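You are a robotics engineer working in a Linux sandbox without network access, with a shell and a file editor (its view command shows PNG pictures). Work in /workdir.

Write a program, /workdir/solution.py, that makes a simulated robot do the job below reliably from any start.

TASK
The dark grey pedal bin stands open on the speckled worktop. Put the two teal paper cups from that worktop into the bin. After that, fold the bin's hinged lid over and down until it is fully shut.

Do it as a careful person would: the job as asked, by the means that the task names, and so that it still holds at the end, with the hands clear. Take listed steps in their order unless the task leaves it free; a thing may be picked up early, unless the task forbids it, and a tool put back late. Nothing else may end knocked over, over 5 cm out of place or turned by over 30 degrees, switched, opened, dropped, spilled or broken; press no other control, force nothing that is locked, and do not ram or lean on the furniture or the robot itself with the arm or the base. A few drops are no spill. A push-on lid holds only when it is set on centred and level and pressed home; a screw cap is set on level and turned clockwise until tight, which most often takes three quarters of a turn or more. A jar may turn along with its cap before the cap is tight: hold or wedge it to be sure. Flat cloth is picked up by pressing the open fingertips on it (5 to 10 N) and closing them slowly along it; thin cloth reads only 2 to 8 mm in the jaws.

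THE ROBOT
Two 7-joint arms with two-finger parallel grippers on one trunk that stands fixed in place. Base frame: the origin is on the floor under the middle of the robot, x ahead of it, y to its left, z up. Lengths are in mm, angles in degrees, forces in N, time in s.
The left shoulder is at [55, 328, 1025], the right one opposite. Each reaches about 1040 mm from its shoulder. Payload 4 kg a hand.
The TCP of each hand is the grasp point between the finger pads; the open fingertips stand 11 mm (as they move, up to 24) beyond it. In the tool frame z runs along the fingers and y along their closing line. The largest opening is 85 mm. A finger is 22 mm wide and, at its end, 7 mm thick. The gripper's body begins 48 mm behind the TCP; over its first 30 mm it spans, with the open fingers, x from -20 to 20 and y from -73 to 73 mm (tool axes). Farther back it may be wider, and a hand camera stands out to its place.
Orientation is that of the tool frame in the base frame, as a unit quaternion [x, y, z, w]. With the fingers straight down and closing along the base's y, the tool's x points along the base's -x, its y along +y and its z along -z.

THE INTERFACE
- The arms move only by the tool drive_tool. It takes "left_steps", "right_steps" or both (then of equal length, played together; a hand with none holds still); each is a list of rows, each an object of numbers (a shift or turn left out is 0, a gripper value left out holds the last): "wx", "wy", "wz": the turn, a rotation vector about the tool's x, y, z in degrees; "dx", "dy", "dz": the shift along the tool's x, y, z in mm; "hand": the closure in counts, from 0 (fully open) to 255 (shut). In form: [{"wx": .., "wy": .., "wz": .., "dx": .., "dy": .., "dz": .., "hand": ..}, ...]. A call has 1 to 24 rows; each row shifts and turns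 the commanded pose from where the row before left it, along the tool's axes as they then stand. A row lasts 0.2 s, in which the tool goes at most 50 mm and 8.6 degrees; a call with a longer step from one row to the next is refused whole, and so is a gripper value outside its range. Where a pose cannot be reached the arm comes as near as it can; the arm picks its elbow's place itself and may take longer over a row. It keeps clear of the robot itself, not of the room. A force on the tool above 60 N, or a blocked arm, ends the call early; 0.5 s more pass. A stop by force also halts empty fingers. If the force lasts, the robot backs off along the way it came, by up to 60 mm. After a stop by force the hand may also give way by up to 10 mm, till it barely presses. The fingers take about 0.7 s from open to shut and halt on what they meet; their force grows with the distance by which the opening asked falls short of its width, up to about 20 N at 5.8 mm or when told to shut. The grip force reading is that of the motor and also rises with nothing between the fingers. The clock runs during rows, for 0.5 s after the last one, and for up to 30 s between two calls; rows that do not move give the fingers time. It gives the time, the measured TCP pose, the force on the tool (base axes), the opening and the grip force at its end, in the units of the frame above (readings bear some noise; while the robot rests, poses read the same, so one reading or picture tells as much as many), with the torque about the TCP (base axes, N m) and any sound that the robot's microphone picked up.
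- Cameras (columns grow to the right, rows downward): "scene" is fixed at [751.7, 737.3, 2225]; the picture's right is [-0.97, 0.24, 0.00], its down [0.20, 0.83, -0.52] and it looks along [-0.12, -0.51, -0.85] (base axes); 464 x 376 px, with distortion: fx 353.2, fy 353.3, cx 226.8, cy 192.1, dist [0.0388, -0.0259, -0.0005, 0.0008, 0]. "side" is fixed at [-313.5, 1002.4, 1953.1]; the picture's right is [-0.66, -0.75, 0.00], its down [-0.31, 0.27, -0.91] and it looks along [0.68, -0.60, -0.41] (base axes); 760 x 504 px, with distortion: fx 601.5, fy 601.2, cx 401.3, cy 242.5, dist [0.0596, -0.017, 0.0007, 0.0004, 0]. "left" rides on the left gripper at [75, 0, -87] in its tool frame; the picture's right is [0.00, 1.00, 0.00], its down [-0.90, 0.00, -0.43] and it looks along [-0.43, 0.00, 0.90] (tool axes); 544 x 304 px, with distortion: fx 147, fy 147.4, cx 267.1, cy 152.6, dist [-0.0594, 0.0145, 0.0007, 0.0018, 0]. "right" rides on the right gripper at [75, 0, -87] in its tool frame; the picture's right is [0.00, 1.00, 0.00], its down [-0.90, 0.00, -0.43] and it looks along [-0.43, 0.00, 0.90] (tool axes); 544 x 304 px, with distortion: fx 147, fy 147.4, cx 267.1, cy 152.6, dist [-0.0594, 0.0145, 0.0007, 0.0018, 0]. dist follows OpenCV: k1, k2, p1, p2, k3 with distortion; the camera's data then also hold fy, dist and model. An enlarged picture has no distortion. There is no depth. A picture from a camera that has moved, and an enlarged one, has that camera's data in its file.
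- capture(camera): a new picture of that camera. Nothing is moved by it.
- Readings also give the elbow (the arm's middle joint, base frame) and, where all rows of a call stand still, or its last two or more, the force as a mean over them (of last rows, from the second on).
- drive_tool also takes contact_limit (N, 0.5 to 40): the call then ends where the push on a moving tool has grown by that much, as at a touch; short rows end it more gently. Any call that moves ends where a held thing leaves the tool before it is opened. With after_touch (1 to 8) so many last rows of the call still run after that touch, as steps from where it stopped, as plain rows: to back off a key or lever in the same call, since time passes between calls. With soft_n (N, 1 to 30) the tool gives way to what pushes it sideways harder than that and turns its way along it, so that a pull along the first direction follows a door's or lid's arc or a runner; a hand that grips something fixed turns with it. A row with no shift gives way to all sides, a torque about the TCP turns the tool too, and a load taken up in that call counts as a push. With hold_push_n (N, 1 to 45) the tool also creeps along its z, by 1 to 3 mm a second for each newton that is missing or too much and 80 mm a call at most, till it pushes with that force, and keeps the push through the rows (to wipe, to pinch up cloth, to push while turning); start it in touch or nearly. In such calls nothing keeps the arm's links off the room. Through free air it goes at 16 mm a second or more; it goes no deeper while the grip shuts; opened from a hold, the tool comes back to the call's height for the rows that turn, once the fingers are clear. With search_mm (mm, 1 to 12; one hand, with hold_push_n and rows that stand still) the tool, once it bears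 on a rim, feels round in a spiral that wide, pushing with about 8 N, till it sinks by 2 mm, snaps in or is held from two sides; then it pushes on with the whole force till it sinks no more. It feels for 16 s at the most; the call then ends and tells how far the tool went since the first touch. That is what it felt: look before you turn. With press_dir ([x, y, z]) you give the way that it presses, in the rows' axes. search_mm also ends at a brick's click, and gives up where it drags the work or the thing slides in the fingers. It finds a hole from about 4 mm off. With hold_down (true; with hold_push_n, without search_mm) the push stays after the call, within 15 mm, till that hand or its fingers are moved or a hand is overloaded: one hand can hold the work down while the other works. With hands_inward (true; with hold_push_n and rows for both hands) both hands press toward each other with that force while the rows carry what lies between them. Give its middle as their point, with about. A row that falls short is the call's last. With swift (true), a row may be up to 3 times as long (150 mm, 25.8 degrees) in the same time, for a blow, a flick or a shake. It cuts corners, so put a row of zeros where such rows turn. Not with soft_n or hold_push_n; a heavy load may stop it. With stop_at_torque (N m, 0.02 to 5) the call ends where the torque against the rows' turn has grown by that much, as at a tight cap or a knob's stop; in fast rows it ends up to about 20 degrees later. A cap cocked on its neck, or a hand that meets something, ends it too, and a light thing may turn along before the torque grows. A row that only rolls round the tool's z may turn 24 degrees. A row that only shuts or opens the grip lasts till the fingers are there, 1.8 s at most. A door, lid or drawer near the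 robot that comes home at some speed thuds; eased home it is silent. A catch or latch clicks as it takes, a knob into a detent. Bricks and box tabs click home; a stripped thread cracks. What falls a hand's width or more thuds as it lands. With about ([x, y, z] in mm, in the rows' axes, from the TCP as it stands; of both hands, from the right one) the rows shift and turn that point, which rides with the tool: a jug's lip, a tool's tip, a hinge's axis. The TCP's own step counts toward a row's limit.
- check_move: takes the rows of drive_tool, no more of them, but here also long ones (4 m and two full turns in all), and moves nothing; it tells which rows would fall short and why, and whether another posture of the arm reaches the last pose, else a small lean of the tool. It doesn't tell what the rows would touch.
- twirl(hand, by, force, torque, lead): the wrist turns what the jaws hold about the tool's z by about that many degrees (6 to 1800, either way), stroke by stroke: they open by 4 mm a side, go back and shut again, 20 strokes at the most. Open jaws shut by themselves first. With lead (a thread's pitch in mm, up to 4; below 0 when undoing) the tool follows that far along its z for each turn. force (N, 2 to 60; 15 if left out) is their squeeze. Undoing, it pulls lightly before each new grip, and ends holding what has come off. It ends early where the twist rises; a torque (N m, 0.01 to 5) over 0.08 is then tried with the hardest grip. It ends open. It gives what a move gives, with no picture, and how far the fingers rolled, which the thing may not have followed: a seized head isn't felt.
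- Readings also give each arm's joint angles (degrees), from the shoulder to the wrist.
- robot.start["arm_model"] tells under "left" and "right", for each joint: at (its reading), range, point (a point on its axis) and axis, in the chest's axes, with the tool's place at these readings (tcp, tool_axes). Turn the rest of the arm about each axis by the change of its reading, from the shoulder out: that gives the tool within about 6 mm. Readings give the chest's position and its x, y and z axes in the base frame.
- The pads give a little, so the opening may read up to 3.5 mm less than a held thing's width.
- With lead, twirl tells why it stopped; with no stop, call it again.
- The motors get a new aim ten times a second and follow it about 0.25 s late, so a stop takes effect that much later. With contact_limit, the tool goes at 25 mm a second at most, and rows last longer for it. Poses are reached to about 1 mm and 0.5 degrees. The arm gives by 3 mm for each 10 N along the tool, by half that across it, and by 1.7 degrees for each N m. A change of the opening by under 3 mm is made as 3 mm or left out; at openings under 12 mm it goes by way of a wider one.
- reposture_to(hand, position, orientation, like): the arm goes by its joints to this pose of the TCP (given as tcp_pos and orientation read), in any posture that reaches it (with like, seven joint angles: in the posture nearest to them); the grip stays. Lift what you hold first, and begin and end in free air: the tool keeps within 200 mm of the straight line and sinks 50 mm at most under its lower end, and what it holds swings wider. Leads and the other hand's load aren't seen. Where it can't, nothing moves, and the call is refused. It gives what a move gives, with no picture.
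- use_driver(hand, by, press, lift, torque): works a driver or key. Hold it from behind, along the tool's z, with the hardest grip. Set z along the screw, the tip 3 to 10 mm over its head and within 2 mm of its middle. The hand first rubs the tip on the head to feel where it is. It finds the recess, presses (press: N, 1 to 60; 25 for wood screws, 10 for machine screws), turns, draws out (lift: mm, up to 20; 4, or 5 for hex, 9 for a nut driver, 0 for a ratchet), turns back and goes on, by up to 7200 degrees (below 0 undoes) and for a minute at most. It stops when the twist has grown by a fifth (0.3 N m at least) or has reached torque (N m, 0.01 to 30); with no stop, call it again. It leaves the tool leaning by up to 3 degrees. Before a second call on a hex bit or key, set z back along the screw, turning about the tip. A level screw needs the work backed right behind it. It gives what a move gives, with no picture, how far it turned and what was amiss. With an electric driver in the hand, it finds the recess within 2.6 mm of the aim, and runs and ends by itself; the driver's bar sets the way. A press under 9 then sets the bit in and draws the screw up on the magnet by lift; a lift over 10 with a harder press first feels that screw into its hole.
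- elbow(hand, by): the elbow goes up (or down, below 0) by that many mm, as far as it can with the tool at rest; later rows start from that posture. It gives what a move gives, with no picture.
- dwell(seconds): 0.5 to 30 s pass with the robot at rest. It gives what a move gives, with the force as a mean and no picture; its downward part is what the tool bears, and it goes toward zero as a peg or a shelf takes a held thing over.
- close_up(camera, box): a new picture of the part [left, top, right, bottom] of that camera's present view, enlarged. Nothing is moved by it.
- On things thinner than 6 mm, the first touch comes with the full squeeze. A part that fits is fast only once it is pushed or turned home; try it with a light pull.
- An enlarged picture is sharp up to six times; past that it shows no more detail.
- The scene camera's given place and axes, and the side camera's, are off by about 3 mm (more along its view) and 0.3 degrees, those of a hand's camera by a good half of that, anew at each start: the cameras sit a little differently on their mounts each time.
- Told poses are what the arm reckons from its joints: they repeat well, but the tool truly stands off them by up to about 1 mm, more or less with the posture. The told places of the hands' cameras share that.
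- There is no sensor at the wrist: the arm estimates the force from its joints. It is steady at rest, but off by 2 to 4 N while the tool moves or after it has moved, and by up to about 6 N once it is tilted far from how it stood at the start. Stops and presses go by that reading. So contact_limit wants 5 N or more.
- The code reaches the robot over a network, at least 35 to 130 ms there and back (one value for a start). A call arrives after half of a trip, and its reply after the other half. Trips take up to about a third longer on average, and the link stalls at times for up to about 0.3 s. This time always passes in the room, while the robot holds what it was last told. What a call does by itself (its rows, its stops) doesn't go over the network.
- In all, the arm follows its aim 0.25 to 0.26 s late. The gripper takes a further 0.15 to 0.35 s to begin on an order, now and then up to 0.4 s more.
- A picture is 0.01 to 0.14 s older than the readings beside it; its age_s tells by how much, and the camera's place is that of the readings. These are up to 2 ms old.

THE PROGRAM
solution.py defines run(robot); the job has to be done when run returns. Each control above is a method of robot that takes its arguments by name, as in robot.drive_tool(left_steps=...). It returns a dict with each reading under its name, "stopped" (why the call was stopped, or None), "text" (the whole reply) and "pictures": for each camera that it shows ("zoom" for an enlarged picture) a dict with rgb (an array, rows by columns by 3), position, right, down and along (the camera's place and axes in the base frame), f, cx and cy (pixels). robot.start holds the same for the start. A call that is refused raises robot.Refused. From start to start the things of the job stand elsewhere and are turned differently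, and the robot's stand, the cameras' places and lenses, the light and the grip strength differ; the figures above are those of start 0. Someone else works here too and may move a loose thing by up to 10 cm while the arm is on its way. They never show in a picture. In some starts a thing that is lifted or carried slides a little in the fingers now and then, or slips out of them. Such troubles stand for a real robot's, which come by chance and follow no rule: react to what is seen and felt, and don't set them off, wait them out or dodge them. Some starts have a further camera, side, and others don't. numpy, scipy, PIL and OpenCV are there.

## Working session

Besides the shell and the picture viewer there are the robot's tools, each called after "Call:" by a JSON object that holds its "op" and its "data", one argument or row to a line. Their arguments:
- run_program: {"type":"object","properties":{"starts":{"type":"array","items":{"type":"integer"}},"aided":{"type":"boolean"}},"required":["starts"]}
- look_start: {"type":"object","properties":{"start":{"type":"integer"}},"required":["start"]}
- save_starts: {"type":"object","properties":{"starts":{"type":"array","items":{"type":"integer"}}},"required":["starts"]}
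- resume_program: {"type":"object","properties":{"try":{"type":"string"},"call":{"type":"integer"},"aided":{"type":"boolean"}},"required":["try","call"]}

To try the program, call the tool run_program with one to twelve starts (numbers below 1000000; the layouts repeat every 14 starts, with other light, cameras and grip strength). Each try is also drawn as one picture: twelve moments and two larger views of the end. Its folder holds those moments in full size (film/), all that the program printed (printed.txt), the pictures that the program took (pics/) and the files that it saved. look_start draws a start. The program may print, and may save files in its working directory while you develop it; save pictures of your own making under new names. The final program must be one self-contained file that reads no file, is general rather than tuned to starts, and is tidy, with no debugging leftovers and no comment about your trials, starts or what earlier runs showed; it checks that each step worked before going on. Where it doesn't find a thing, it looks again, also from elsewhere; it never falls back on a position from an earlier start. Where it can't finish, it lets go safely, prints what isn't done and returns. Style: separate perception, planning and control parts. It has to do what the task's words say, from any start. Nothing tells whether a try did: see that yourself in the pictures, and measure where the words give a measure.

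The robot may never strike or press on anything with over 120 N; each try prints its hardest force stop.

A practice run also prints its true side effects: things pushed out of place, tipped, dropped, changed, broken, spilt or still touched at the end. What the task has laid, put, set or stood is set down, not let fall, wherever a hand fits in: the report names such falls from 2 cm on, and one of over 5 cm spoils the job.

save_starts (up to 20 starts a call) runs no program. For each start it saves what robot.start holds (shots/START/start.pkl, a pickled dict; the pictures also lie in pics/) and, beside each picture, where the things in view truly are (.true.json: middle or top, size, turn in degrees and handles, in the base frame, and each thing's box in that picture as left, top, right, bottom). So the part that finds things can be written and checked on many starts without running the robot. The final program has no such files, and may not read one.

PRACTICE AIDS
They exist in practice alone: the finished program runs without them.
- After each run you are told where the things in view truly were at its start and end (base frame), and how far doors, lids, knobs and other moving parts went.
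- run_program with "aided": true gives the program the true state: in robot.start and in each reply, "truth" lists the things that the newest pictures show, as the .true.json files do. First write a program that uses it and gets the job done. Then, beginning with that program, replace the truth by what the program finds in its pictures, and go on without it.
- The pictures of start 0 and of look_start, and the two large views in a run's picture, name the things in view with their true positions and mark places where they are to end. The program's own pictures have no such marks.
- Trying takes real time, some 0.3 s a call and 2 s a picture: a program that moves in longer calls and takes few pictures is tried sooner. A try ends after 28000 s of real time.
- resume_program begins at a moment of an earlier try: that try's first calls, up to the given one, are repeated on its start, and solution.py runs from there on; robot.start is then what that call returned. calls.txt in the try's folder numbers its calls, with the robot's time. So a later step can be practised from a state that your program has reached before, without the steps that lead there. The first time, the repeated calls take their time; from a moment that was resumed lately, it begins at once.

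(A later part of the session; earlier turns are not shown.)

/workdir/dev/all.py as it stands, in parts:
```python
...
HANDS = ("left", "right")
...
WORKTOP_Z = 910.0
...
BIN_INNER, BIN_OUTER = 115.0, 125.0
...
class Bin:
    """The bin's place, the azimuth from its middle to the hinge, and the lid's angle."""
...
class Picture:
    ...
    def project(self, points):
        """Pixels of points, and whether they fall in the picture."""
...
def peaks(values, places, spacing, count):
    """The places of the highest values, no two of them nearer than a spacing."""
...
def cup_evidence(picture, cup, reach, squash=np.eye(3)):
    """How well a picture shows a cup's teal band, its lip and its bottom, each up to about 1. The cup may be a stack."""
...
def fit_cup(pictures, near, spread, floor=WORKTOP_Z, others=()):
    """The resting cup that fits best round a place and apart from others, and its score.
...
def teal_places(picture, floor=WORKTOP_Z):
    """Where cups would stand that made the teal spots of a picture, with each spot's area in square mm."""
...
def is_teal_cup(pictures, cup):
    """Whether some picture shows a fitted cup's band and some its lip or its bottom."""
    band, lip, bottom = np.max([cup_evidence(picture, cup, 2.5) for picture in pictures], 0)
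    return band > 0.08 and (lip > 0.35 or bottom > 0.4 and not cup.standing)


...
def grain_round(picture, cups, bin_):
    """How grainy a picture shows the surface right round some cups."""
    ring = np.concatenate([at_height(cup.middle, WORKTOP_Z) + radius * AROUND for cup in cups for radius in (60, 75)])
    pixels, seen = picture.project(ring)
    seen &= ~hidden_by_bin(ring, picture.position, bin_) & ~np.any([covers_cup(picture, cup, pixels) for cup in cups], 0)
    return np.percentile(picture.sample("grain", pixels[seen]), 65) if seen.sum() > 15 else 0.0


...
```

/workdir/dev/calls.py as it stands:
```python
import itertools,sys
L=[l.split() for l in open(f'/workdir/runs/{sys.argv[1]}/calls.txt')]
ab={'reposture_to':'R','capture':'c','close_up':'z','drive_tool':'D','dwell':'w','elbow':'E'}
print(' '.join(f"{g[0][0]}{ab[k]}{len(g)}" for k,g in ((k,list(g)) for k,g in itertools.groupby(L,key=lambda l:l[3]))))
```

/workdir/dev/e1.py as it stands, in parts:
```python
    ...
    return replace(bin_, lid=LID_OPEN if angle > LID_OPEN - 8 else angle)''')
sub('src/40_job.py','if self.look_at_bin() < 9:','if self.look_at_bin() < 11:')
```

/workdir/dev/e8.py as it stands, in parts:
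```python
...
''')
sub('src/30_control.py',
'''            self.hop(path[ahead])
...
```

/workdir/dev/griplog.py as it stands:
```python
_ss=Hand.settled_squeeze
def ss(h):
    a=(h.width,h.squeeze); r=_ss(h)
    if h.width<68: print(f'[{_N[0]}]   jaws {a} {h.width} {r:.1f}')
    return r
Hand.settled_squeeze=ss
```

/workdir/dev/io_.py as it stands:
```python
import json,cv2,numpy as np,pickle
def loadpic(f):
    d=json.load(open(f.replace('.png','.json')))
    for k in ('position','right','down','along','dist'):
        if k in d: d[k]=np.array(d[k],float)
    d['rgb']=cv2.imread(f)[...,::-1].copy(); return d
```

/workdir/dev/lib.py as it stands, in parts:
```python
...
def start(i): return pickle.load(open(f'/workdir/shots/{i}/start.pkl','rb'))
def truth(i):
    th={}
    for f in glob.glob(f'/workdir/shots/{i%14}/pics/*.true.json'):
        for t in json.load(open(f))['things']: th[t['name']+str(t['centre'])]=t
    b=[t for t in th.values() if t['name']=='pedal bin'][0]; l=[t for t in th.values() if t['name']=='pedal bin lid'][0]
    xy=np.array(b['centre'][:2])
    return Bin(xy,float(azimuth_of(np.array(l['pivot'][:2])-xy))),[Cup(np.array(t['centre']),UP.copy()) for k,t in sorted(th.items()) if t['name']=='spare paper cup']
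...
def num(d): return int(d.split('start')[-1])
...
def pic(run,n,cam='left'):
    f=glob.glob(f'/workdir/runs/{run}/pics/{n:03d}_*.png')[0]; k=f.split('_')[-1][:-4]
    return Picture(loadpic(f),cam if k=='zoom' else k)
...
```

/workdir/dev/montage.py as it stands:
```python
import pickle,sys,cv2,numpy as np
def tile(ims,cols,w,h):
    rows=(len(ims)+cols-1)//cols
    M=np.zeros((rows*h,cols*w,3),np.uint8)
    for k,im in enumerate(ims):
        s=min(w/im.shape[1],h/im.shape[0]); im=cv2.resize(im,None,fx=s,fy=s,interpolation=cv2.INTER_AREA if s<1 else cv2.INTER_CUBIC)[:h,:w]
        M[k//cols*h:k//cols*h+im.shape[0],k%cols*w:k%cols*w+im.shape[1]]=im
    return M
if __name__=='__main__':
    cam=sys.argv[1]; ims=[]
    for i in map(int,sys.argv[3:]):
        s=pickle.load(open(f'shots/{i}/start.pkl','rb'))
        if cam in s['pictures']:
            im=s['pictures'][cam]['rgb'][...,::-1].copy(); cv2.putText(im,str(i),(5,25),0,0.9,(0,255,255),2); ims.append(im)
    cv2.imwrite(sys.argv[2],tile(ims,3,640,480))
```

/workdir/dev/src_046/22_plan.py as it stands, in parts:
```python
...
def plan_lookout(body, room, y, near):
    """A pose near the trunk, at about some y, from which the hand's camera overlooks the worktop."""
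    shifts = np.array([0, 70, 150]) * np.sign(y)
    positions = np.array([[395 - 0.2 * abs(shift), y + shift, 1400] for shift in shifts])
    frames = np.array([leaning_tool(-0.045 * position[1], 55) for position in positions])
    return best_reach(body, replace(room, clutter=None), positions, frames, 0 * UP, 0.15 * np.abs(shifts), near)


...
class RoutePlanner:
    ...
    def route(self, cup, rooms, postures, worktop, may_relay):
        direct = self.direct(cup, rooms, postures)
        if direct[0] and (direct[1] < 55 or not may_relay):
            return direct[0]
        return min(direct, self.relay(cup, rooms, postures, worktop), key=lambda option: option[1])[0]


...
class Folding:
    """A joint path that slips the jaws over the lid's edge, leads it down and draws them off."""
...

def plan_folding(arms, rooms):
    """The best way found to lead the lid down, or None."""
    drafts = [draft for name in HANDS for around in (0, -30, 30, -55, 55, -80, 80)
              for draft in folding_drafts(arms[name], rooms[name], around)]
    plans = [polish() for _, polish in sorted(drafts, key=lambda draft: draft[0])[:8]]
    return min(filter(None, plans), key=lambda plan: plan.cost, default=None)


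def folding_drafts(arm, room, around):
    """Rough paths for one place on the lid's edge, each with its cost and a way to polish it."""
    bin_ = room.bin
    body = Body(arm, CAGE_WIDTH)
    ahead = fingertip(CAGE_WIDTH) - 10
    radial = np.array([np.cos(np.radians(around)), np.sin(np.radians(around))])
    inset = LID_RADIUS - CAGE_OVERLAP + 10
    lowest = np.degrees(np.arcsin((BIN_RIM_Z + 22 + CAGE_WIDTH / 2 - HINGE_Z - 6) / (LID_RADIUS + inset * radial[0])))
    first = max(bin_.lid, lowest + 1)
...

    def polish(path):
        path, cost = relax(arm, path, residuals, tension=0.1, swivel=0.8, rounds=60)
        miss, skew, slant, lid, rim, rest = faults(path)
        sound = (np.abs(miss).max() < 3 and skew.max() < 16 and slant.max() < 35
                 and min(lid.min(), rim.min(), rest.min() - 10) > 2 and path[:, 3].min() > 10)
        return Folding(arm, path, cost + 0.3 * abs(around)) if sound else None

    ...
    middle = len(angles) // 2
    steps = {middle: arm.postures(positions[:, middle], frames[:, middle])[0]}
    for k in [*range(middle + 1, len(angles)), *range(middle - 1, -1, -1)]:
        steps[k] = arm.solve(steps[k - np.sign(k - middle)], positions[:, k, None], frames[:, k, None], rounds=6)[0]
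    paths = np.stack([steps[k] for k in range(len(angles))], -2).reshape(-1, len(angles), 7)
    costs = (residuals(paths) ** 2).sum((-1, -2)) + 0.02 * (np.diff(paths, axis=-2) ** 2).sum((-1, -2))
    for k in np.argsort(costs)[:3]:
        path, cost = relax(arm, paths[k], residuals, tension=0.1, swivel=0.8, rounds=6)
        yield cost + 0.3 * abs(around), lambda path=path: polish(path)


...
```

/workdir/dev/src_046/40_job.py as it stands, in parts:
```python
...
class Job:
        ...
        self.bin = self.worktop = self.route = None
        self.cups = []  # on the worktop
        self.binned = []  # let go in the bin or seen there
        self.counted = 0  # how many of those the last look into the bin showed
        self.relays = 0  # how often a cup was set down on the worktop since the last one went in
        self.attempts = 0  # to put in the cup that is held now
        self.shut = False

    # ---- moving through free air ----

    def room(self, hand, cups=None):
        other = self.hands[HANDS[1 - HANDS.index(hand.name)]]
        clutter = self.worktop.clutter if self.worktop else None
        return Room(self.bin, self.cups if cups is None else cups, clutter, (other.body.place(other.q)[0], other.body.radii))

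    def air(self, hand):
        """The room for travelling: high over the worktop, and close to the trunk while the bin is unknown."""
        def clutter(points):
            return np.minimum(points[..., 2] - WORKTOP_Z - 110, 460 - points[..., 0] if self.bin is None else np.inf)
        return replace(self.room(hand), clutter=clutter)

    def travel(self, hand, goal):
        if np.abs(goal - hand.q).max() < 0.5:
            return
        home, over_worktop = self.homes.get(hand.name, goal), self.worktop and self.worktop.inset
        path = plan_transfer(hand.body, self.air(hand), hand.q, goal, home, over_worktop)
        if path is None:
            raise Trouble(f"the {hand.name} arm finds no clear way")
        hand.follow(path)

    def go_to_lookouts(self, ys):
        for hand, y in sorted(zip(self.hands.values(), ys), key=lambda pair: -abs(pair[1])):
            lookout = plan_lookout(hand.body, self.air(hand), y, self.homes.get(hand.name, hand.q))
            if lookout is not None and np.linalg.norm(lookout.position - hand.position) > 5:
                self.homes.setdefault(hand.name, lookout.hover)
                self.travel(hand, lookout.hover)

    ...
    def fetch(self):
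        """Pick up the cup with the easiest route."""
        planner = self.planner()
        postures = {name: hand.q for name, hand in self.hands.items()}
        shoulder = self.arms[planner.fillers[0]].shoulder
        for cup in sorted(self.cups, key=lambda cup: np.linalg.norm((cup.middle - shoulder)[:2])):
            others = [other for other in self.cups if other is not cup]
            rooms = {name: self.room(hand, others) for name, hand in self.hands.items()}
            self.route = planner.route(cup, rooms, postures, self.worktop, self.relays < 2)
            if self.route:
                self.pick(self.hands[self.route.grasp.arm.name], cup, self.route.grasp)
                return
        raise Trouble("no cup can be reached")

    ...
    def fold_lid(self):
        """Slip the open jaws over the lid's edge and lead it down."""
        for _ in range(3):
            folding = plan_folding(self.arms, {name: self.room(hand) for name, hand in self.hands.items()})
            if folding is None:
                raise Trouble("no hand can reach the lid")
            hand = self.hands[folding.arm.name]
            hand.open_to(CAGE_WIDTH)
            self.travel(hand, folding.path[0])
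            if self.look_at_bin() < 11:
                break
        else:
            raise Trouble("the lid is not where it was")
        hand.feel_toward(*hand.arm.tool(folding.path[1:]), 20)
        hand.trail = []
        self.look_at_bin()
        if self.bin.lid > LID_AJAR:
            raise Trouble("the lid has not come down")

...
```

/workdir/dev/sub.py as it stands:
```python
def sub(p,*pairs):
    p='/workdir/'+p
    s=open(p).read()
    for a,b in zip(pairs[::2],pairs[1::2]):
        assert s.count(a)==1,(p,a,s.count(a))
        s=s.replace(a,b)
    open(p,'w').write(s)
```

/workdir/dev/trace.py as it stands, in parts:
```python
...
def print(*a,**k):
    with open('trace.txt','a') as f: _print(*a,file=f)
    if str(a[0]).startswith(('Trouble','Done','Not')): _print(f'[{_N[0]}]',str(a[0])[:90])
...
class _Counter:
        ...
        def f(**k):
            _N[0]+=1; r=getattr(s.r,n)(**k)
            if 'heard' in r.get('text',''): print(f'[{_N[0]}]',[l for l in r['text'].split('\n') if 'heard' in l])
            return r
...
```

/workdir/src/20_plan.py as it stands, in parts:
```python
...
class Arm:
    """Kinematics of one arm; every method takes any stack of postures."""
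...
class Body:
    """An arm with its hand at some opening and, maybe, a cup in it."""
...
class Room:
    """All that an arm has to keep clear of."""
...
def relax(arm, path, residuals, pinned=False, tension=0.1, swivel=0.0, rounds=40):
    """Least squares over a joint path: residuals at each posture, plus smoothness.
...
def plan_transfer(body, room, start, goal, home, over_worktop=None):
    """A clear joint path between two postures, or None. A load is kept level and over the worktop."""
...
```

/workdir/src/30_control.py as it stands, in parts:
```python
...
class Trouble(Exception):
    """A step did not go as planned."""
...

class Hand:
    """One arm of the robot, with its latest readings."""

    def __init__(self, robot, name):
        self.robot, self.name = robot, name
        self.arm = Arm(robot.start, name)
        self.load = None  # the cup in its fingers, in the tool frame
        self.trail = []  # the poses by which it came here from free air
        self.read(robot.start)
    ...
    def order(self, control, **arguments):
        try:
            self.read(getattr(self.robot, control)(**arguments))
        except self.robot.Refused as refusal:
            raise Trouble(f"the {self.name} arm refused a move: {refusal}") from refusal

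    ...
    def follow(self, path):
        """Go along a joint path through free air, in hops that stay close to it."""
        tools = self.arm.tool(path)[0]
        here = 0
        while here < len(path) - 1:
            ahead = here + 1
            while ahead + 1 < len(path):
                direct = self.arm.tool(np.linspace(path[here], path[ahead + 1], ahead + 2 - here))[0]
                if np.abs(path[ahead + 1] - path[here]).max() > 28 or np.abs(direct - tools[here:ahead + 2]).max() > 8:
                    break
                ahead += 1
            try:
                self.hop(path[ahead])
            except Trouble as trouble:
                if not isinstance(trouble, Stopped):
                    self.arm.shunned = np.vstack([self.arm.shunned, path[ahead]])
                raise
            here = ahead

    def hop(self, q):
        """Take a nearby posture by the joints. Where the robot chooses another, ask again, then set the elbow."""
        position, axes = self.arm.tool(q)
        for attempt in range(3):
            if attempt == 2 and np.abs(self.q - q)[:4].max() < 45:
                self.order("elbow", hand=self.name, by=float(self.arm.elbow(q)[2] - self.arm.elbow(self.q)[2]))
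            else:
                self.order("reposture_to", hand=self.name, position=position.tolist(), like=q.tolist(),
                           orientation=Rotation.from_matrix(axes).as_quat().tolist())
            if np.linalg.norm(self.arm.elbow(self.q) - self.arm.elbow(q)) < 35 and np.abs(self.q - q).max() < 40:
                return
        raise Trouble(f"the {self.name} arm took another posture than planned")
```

```bash
cd /workdir/dev; cat > e9.py <<'E'
from sub import sub
sub('src/22_plan.py',
'''def plan_folding(arms, rooms):''','''def plan_folding(arms, rooms, postures):''',
'''folding_drafts(arms[name], rooms[name], around)]''','''folding_drafts(arms[name], rooms[name], around, postures[name])]''',
'''def folding_drafts(arm, room, around):''','''def folding_drafts(arm, room, around, near):''',
'''    def polish(path):
        path, cost = relax(arm, path, residuals, tension=0.1, swivel=0.8, rounds=60)
''','''    def detour(path):
        return 0.3 * abs(around) + 0.03 * np.abs(path[0] - near).sum()

    def polish(path):
        path, cost = relax(arm, path, residuals, tension=0.1, swivel=0.8, rounds=60)
''',
'''Folding(arm, path, cost + 0.3 * abs(around))''','''Folding(arm, path, cost + detour(path))''',
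'''        yield cost + 0.3 * abs(around), lambda''','''        yield cost + detour(path), lambda''')
sub('src/40_job.py',
'''            folding = plan_folding(self.arms, {name: self.room(hand) for name, hand in self.hands.items()})
''','''            folding = plan_folding(self.arms, {name: self.room(hand) for name, hand in self.hands.items()}, self.postures)
''',
'''        postures = {name: hand.q for name, hand in self.hands.items()}
''','',
'''planner.route(cup, rooms, postures,''','''planner.route(cup, rooms, self.postures,''',
'''    # ---- moving through free air ----

''','''    # ---- moving through free air ----

    @property
    def postures(self):
        return {name: hand.q for name, hand in self.hands.items()}

''')
E
PYTHONPATH=.:$PYTHONPATH python3 e9.py; cat > t_f3.py <<'E'
from lib import *
s=start(1); arms={n:Arm(s,n) for n in HANDS}
q0=np.array([65.5,-35.5,21.7,81.1,34.,78.5,-15.9])
ql=plan_lookout(Body(arms['left']),Room(),340,np.array(s['left_joint angles'])).hover
for xy,h in (([658.4,-86.9],-47.5),([658.1,-86.6],-47.45),([658.4,-86.6],-47.55),([659,-89],-48)):
    b=Bin(np.array(xy),h); f=plan_folding(arms,{n:Room(b) for n in HANDS},{'left':ql,'right':q0}); print(f.arm.name,round(f.cost),f.path[0])
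a=arms['right']; goal=np.array([-70.7,66.4,-121.5,89.3,23.5,22.7,41.7]); room=Room(b,clutter=lambda p:p[...,2]-WORKTOP_Z-110)
for k in range(3):
    p=plan_transfer(Body(a,46),room,q0,goal,q0); print(p[12],np.linalg.norm(p[:,None]-a.shunned,axis=-1).min(0)); a.shunned=np.vstack([a.shunned,p[12]])
E
PYTHONPATH=.:$PYTHONPATH python3 t_f3.py; cat par.sh; head -30 t_fold.py
```

```text
right 40 [105.3 -66.1  57.1  93.4  24.2  20.7  39.4]
right 36 [126.3 -47.8  42.8  55.2  64.5  71.2   4.3]
right 41 [104.8 -65.8  56.6  94.8  29.9  19.   32. ]
right 36 [125.6 -47.6  43.1  55.6  64.   70.8   4.5]
[  2.3  18.1 -57.   92.8  37.8  45.1  25.4] []
[ 11.5  18.  -56.5 100.1  76.6  42.6  44.7] [44.9]
[  7.4  19.1 -56.9  85.9  42.3  67.7  63.1] [45.  48.6]
#!/bin/bash
cd /workdir/dev; python3 fake.py 'range(0,14,2)' "$1" > /tmp/a.txt 2>&1 & python3 fake.py 'range(1,14,2)' "$1" > /tmp/b.txt 2>&1; wait; sort -n /tmp/a.txt /tmp/b.txt
from lib import *
for i in map(int,sys.argv[1:]):
    s=start(i); b,cups=truth(i)
    arms={h:Arm(s,h) for h in HANDS}
    t=time.time(); F=plan_folding(arms,{h:Room(b) for h in HANDS})
    if not F: print(i,'none'); continue
    p,A=F.arm.tool(F.path); o,a,n=b.lid_axes(); d=p[2]-b.pivot
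    P=plan_press(F.arm,Room(b),F.path[-1])
    print(i,arms['right'].shoulder,F.arm.name,f'cost {F.cost:.0f} around {np.degrees(np.arctan2(d@a,d@o-124)):.0f} skew {90-abs(angle_between(A[2,:,1],n)-90):.0f} camz {A[2,2,0]:.1f} {A[-1,2,0]:.1f}',F.path[0].round(),F.path[-1].round(),'press',P and round(P.cost),f'{time.time()-t:.1f}s',flush=True)
```

```bash
cd /workdir/dev; sed -i 's/plan_folding(arms,{h:Room(b) for h in HANDS})/plan_folding(arms,{h:Room(b) for h in HANDS},{h:plan_lookout(Body(arms[h]),Room(),y,np.array(s[h+"_joint angles"])).hover for h,y in zip(HANDS,(340,-340))})/' t_fold.py; export PYTHONPATH=.:$PYTHONPATH; (python3 t_fold.py 0 2 4 6 8 10 12 & python3 t_fold.py 1 3 5 7 9 11 13; wait) | sort -n | sed 's/\[[^]]*\]//g' | tr '\n' ';' | fold -w 240; echo
cat > t_fp.py <<'E'
from lib import *
# which teal spots pass the cup checks, before and after allowing the bottom, on the first survey of each try
for d in sorted(glob.glob('/workdir/runs/06[235]_start*'))[int(sys.argv[1])::2]:
    run=os.path.basename(d); b,true=truth(num(d))
    fs={int(os.path.basename(f)[:3]):f.split('_')[-1][:-4] for f in glob.glob(d+'/pics/*.png')}
    ns=sorted(n for n in fs if n>0); views=[pic(run,n) for n in ns[:4]]
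    zs=[pic(run,n) for n in itertools.takewhile(lambda n:fs[n]=='zoom',ns[4:])]
    spots=[s for v in views for s in teal_places(v) if np.linalg.norm(s[0][:2]-b.xy)>BIN_OUTER+10]
    support=[sum(min(a,1500) for o,a in spots if np.linalg.norm(o-p)<50) for p,_ in spots]
    out=[]
    for place in peaks(support,np.array([p for p,_ in spots]),55,5):
        if min(np.linalg.norm(place-c.middle) for c in true)<60: continue
        zooms=[z for z in zs if np.linalg.norm(z.project(place)[0]/[z.width,z.height]-0.5)<0.15][:3]
        if not zooms: continue
        cup,score=fit_cup(zooms,place,32)
        out.append((round(float(score),2),np.round(np.max([cup_evidence(p,cup,2.5) for p in zooms],0),2).tolist(),bool(is_teal_cup(zooms,cup)),round(float(max(grain_round(z,[cup],b) for z in zooms)),3)))
    if out: print(run[-4:],out)
E
(python3 t_fp.py 0 & python3 t_fp.py 1; wait) | sort | cut -c1-200
```

```text
0  left cost 29 around 57 skew 14 camz 0.9 0.1   press 17 8.5s;1  right cost 35 around -57 skew 14 camz 0.9 0.1   press 21 8.3s;2  left cost 41 around 81 skew 14 camz 1.0 0.2   press 19 7.9s;3  right cost 36 around 57 skew 14 camz 0.9 0.1  
 press 26 7.3s;4  left cost 34 around 57 skew 14 camz 0.9 0.1   press 20 6.3s;5  right cost 28 around -57 skew 14 camz 0.9 0.1   press 17 7.0s;6  right cost 37 around 57 skew 13 camz 0.9 0.1   press 25 6.8s;7  right cost 34 around 57 skew 1
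3 camz 0.9 0.2   press 24 7.2s;8  right cost 28 around -57 skew 14 camz 0.9 0.1   press 18 7.9s;9  left cost 31 around 57 skew 14 camz 0.9 0.2   press 17 9.2s;10  right cost 33 around -57 skew 14 camz 0.9 0.1   press 20 8.1s;11  right cost 
34 around 57 skew 14 camz 0.9 0.1   press 25 7.2s;12  left cost 46 around 82 skew 15 camz 1.0 0.2   press 24 5.0s;13  right cost 35 around -57 skew 13 camz 0.9 0.1   press 21 5.5s;
4205 [(0.24, [-0.42, 0.82, 0.37], False, 0.0)]
4213 [(0.24, [-0.0, 0.36, 0.3], False, 0.055)]
7005 [(0.09, [0.16, 0.31, 0.13], False, 0.0)]
7013 [(0.63, [0.21, 0.4, 0.25], True, 0.013)]
7022 [(0.23, [-0.42, 0.83, 0.34], False, 0.006)]
```

```bash
cd /workdir/dev; cat > e10.py <<'E'
from sub import sub
sub('src/30_control.py',
'''            except Trouble as trouble:
                if not isinstance(trouble, Stopped):
                    self.arm.shunned = np.vstack([self.arm.shunned, path[ahead]])
                raise
''','''            except Balked:
                self.arm.shunned = np.vstack([self.arm.shunned, path[ahead]])
                raise
''',
'''class Hand:''','''class Balked(Trouble):
    """The robot would not make a move as it was asked."""


class Hand:''',
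'''raise Trouble(f"the {self.name} arm refused''','''raise Balked(f"the {self.name} arm refused''',
'''raise Trouble(f"the {self.name} arm took another''','''raise Balked(f"the {self.name} arm took another''')
E
PYTHONPATH=.:$PYTHONPATH python3 e10.py; cd ..; cat > dev/resume.py <<'E'
_run2=run
def run(robot):
    robot.start.setdefault('pictures',{}).update({c:None for c in ('left','right','scene','side')})
    _run2(robot)
E
dev/mk.sh dev/trace.py dev/griplog.py dev/resume.py; python3 dev/calls.py 073_start7011 | cut -c1-200
```

```text
1R14 15c4 19z9 28R5 33c1 34z1 35D1 36c1 37z1 38D4 42R7 49D3 52R5 57c4 61z9 70R6 76c1 77z1 78D1 79c1 80z1 81D2 83w1 84D1 85w1 86D1 87w1 88D1 89w1 90D1 91w1 92D1 93w1 94D1 95w1 96D1 97w1 98D1 99w1 100D1
```

Call:
{"op": "resume_program", "data": {
  "try": "065_start7022",
  "call": 110,
  "aided": true
}}

```text
start 7022: the program crashed; ended at 172 s after 16 calls; force stops 0; side effects: none; picture: runs/076_start7022/film.png
truly, at the start (base frame, mm): spare paper cup middle [838.0, 302.0, 949.0], turned -82.0 degrees; pedal bin middle [671.0, -275.0, 1082.0], turned -168.0 degrees; spare paper cup middle [665.0, 345.0, 949.0], turned 158.0 degrees; pedal bin lid middle [702.0, -420.0, 1384.0], turned to 94.0 degrees (shut 0.0, open 94.0); pedal middle [640.0, -128.0, 949.0], turned to -0.0 degrees (shut 0.0, open 6.0)
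truly, at the end (base frame, mm): spare paper cup middle [838.0, 302.0, 949.0], turned -82.0 degrees; pedal bin middle [671.0, -275.0, 1082.0], turned -168.0 degrees; spare paper cup middle [736.0, 319.0, 940.0], turned 159.0 degrees; pedal bin lid middle [702.0, -420.0, 1384.0], turned to 94.0 degrees (shut 0.0, open 94.0)
truly, parts that move: pedal bin lid turns from 0 (shut) to 94 (open) degrees: 94 at the start, 94 to 94 on the way, 94 at the end; pedal turns from 0 (shut) to 6 (open) degrees: -0 at the start, -0 to -0 on the way, -0 at the end; top right studio unit drawer slides from 0 (shut) to 475 (open) mm: 0 at the start, 0 to 0 on the way, 0 at the end; second right studio unit drawer slides from 0 (shut) to 475 (open) mm: 0 at the start, 0 to 0 on the way, 0 at the end
Traceback (most recent call last):
  File "solution.py", line 1844, in run
    _run2(robot)
    ~~~~~^^^^^^^
  File "solution.py", line 1834, in run
    _run(_Counter(robot)); print('real',round(time.time()-_T0),'cpu',round(time.process_time()))
    ~~~~^^^^^^^^^^^^^^^^^
  File "solution.py", line 1774, in run
    job.recover() if troubled else job.step()
                                   ~~~~~~~~^^
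  File "solution.py", line 1739, in step
    return self.fetch()
           ~~~~~~~~~~^^
  File "solution.py", line 1609, in fetch
    self.route = planner.route(cup, rooms, self.postures, self.worktop, self.relays < 2)
                 ~~~~~~~~~~~~~^^^^^^^^^^^^^^^^^^^^^^^^^^^^^^^^^^^^^^^^^^^^^^^^^^^^^^^^^^
  File "solution.py", line 1793, in g
    t=time.process_time(); r=f(*a,**k); s=after(r,*a)
                             ~^^^^^^^^
  File "solution.py", line 1214, in route
    return min(direct, self.relay(cup, rooms, postures, worktop), key=lambda option: option[1])[0]
                       ~~~~~~~~~~^^^^^^^^^^^^^^^^^^^^^^^^^^^^^^^
  File "solution.py", line 1206, in relay
    cost += min(self.direct(relayed, rooms, self.homes)[1], 200)
                ~~~~~~~~~~~^^^^^^^^^^^^^^^^^^^^^^^^^^^^
  File "solution.py", line 1165, in direct
    grasp = plan_grasp(self.arms[name], rooms[name], cup, postures[name], [way])
                                                          ~~~~~~~~^^^^^^
KeyError: 'right'
```

```bash
cd /workdir/dev; cat > e11.py <<'E'
from sub import sub
sub('src/40_job.py',
'''            if lookout is not None and np.linalg.norm(lookout.position - hand.position) > 5:
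                self.homes.setdefault(hand.name, lookout.hover)
''','''            self.homes.setdefault(hand.name, lookout.hover if lookout else hand.q)
            if lookout is not None and np.linalg.norm(lookout.position - hand.position) > 5:
''',
'''        home, over_worktop = self.homes.get(hand.name, goal), self.worktop and self.worktop.inset
        path = plan_transfer(hand.body, self.air(hand), hand.q, goal, home, over_worktop)
''','''        over_worktop = self.worktop and self.worktop.inset
        path = plan_transfer(hand.body, self.air(hand), hand.q, goal, self.homes.get(hand.name, goal), over_worktop)
''')
E
PYTHONPATH=.:$PYTHONPATH python3 e11.py; cd ..; dev/mk.sh dev/trace.py dev/griplog.py dev/resume.py
```

```text
(no output)
```

Call:
{"op": "resume_program", "data": {
  "try": "065_start7022",
  "call": 110,
  "aided": true
}}

```text
start 7022: the program ran to its end; ended at 673 s after 311 calls; force stops 0; side effects: none; picture: runs/077_start7022/film.png
truly, at the start (base frame, mm): spare paper cup middle [838.0, 302.0, 949.0], turned -82.0 degrees; pedal bin middle [671.0, -275.0, 1082.0], turned -168.0 degrees; spare paper cup middle [665.0, 345.0, 949.0], turned 158.0 degrees; pedal bin lid middle [702.0, -420.0, 1384.0], turned to 94.0 degrees (shut 0.0, open 94.0); pedal middle [640.0, -128.0, 949.0], turned to -0.0 degrees (shut 0.0, open 6.0)
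truly, at the end (base frame, mm): spare paper cup middle [691.0, -242.0, 973.0], turned -107.0 degrees; pedal bin middle [671.0, -275.0, 1082.0], turned -168.0 degrees; spare paper cup middle [631.0, -310.0, 973.0], turned 171.0 degrees; pedal bin lid middle [671.0, -274.0, 1273.0], turned to -0.0 degrees (shut 0.0, open 94.0)
truly, parts that move: pedal bin lid turns from 0 (shut) to 94 (open) degrees: 94 at the start, -0 to 94 on the way, -0 at the end; pedal turns from 0 (shut) to 6 (open) degrees: -0 at the start, -0 to -0 on the way, -0 at the end; top right studio unit drawer slides from 0 (shut) to 475 (open) mm: 0 at the start, 0 to 0 on the way, 0 at the end; second right studio unit drawer slides from 0 (shut) to 475 (open) mm: 0 at the start, 0 to 0 on the way, 0 at the end; left studio unit cupboard door turns from 0 (shut) to 94 (open) degrees: 0 at the start, 0 to 0 on the way, 0 at the end
[311] Done: both cups are in the bin and its lid is shut.
```

Call:
{"op": "resume_program", "data": {
  "try": "073_start7011",
  "call": 56,
  "aided": true
}}

```text
start 7011: the program ran to its end; ended at 660 s after 350 calls; force stops 0; side effects: none; picture: runs/078_start7011/film.png
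truly, at the start (base frame, mm): spare paper cup middle [845.0, 292.0, 949.0], turned -80.0 degrees; pedal bin middle [673.0, -117.0, 1082.0], turned 0.0 degrees; spare paper cup middle [817.0, 127.0, 949.0], turned -1.0 degrees; pedal bin lid middle [672.0, 31.0, 1384.0], turned to 94.0 degrees (shut 0.0, open 94.0); pedal middle [674.0, -267.0, 949.0], turned to -0.0 degrees (shut 0.0, open 6.0)
truly, at the end (base frame, mm): spare paper cup middle [701.0, -145.0, 964.0], turned 25.0 degrees; pedal bin middle [673.0, -117.0, 1082.0], turned 0.0 degrees; spare paper cup middle [602.0, -106.0, 973.0], turned -48.0 degrees; pedal bin lid middle [673.0, -118.0, 1273.0], turned to -0.0 degrees (shut 0.0, open 94.0)
truly, parts that move: pedal bin lid turns from 0 (shut) to 94 (open) degrees: 94 at the start, -0 to 94 on the way, -0 at the end; pedal turns from 0 (shut) to 6 (open) degrees: -0 at the start, -0 to -0 on the way, -0 at the end; top right studio unit drawer slides from 0 (shut) to 475 (open) mm: 0 at the start, 0 to 0 on the way, 0 at the end; left studio unit cupboard door turns from 0 (shut) to 94 (open) degrees: 0 at the start, 0 to 0 on the way, 0 at the end; second right studio unit drawer slides from 0 (shut) to 475 (open) mm: 0 at the start, 0 to 0 on the way, 0 at the end
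[45] Trouble: the left arm stopped: stopped in row 7 (left hand): the held thing left the tool;
[250] Trouble: the cup is no longer as it was.
[350] Done: both cups are in the bin and its lid is shut.
```

```bash
cd /workdir; for d in runs/07[78]_start*; do echo "== $d"; cat $d/trace.txt | grep -v "hop x\|look_at_cup\|look_at_bin\|still_holds\|lowering_for\|(6[1-9]\.[0-9], 0\.[012]) " | sed 's/ [0-9.]*s / /; s/bin \[[^]]*\] [-0-9.]* //' | cut -c1-100 | tr '\n' ';' | fold -w 240; echo; done
```

```text
== runs/077_start7022
[16] survey cups [[839.1, 301.6, 1.0], [737.7, 317.3, 0.1]];[16] route left lean 50 cost 16 spot [640. -20.];[38]   jaws (65.5, 0.7) 65.5 0.6;[40]   jaws (60.5, 2.6) 60.5 2.1;[40] grip w 60.5 f 1.6;[42]   jaws (60.5, 1.6) 60.5 1.8;[44] fit_
held_cup [-6.1  0.   4.9] 4deg;[54]   jaws (60.5, 1.6) 60.5 2.0;[57] set_down [628.3 -13.2 940.5] cup bottom 910.3 f 2.0;[82] survey cups [[631.7, -14.1, -1.0], [839.0, 301.5, 1.0]];[82] route right lean 18 cost 11 spot None;[108]   jaws (5
9.2, 0.1) 59.2 0.1;[111]   jaws (55.5, 0.5) 55.5 1.2;[111] grip w 55.5 f 0.7;[113]   jaws (55.5, 1.5) 55.5 1.2;[135]   jaws (55.5, 0.9) 55.5 0.8;[146] set_down [ 645.  -303.7  998.7] cup bottom 931.8 f 1.8;[156] cups_in_bin [[633.0, -310.0,
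 -1.0]];[174] survey cups [[838.3, 301.0, 1.0]];[174] route left lean 31 cost 10 spot [640.   0.];[187] grip w 7.2 f 35.2;[200] set_down [659.4  24.8 987.7] cup bottom 910.3 f 34.5;[221] survey cups [[641.4, 0.5, 1.0]];[221] route right lea
n 19 cost 10 spot None;[233] grip w 6.8 f 34.7;[236] fit_held_cup [1.9 0.  0.1] 1deg;[258] set_down [ 691.1 -267.7 1015.1] cup bottom 934.3 f 34.1;[269] cups_in_bin [[633.0, -309.0, -1.0], [692.0, -244.0, 1.0]];[278] plan_folding right 28;[
292] ['heard: thud'];Done: both cups are in the bin and its lid is shut.;real 852 cpu 151;
== runs/078_start7011
[13] survey cups [[847.1, 289.4, 1.0], [911.0, 25.6, 0.1]];[13] route left lean 60 cost 29 spot [670. 130.];[39]   jaws (66.4, 1.4) 66.4 1.4;[44]   jaws (63.6, 4.4) 62.8 4.0;[44] grip w 62.8 f 3.6;Trouble: the left arm stopped: stopped in r
ow 7 (left hand): the held thing left the tool; the comma;[48]   jaws (58.8, 0.1) 58.8 0.1;[50]   jaws (56.0, 0.0) 56.0 0.0;[52]   jaws (52.0, 0.0) 52.0 0.1;[54]   jaws (48.8, 0.0) 48.8 0.0;[56]   jaws (46.0, 0.1) 46.0 0.1;[56] grip w 46.0 
f 0.1;[70] cups_in_bin [];[93] survey cups [[847.7, 289.6, 1.0], [878.0, -69.2, 0.1]];[93] route left lean 61 cost 59 spot [670. 130.];[116]   jaws (65.6, 1.0) 65.6 1.1;[119]   jaws (62.0, 0.3) 62.0 1.8;[121]   jaws (60.0, 3.1) 60.0 3.0;[12
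1] grip w 60.0 f 2.8;[123]   jaws (59.6, 2.2) 59.6 2.2;[125] fit_held_cup [-4.8  0.  16.2] 1deg;[133]   jaws (59.6, 1.6) 59.6 1.9;[136] set_down [651.6 124.8 949.5] cup bottom 910.7 f 2.7;[155] survey cups [[847.2, 289.7, 1.0], [659.3, 124.
7, -1.0]];[155] route right lean 30 cost 12 spot None;[184]   jaws (59.2, 0.1) 59.2 0.2;[188]   jaws (64.4, 1.1) 56.0 1.5;[188] grip w 56.0 f 1.1;[190]   jaws (56.0, 1.4) 56.0 1.2;[208]   jaws (56.0, 1.0) 56.0 1.1;[218] set_down [ 644.8 -10
2.1 1001.9] cup bottom 932.6 f 1.0;[226] cups_in_bin [[608.0, -106.0, -1.0]];[240] survey cups [[847.6, 289.6, 1.0]];[240] route left lean 31 cost 11 spot [670. 160.];Trouble: the cup is no longer as it was.;[266] survey cups [[778.7, 274.5
, 1.0]];[266] route right lean 50 cost 17 spot None;[279] grip w 8.0 f 21.5;[296] fit_held_cup [3.5 0.  1.2] 2deg;[302] set_down [ 713.1 -121.1 1012.6] cup bottom 932.8 f 22.1;[312] cups_in_bin [[608.0, -106.0, -1.0], [706.0, -144.0, 0.1]];
[320] plan_folding right 35;[331] ['heard: thud'];Done: both cups are in the bin and its lid is shut.;real 808 cpu 132;
```

```bash
cd /workdir && cat dev/mk.sh && dev/mk.sh && cp solution.py dev/final_079.py && wc -l solution.py && python -m pyflakes solution.py; grep -n "open(\|imwrite\|pickle\|truth\|trace\|griplog" solution.py
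```

```text
#!/bin/bash
cd /workdir; (cat src/*.py; if [ -n "$1" ]; then echo "import time,pickle"; cat "$@"; fi) > solution.py; python3 -m py_compile solution.py
1782 solution.py
python3.13: No module named pyflakes
```

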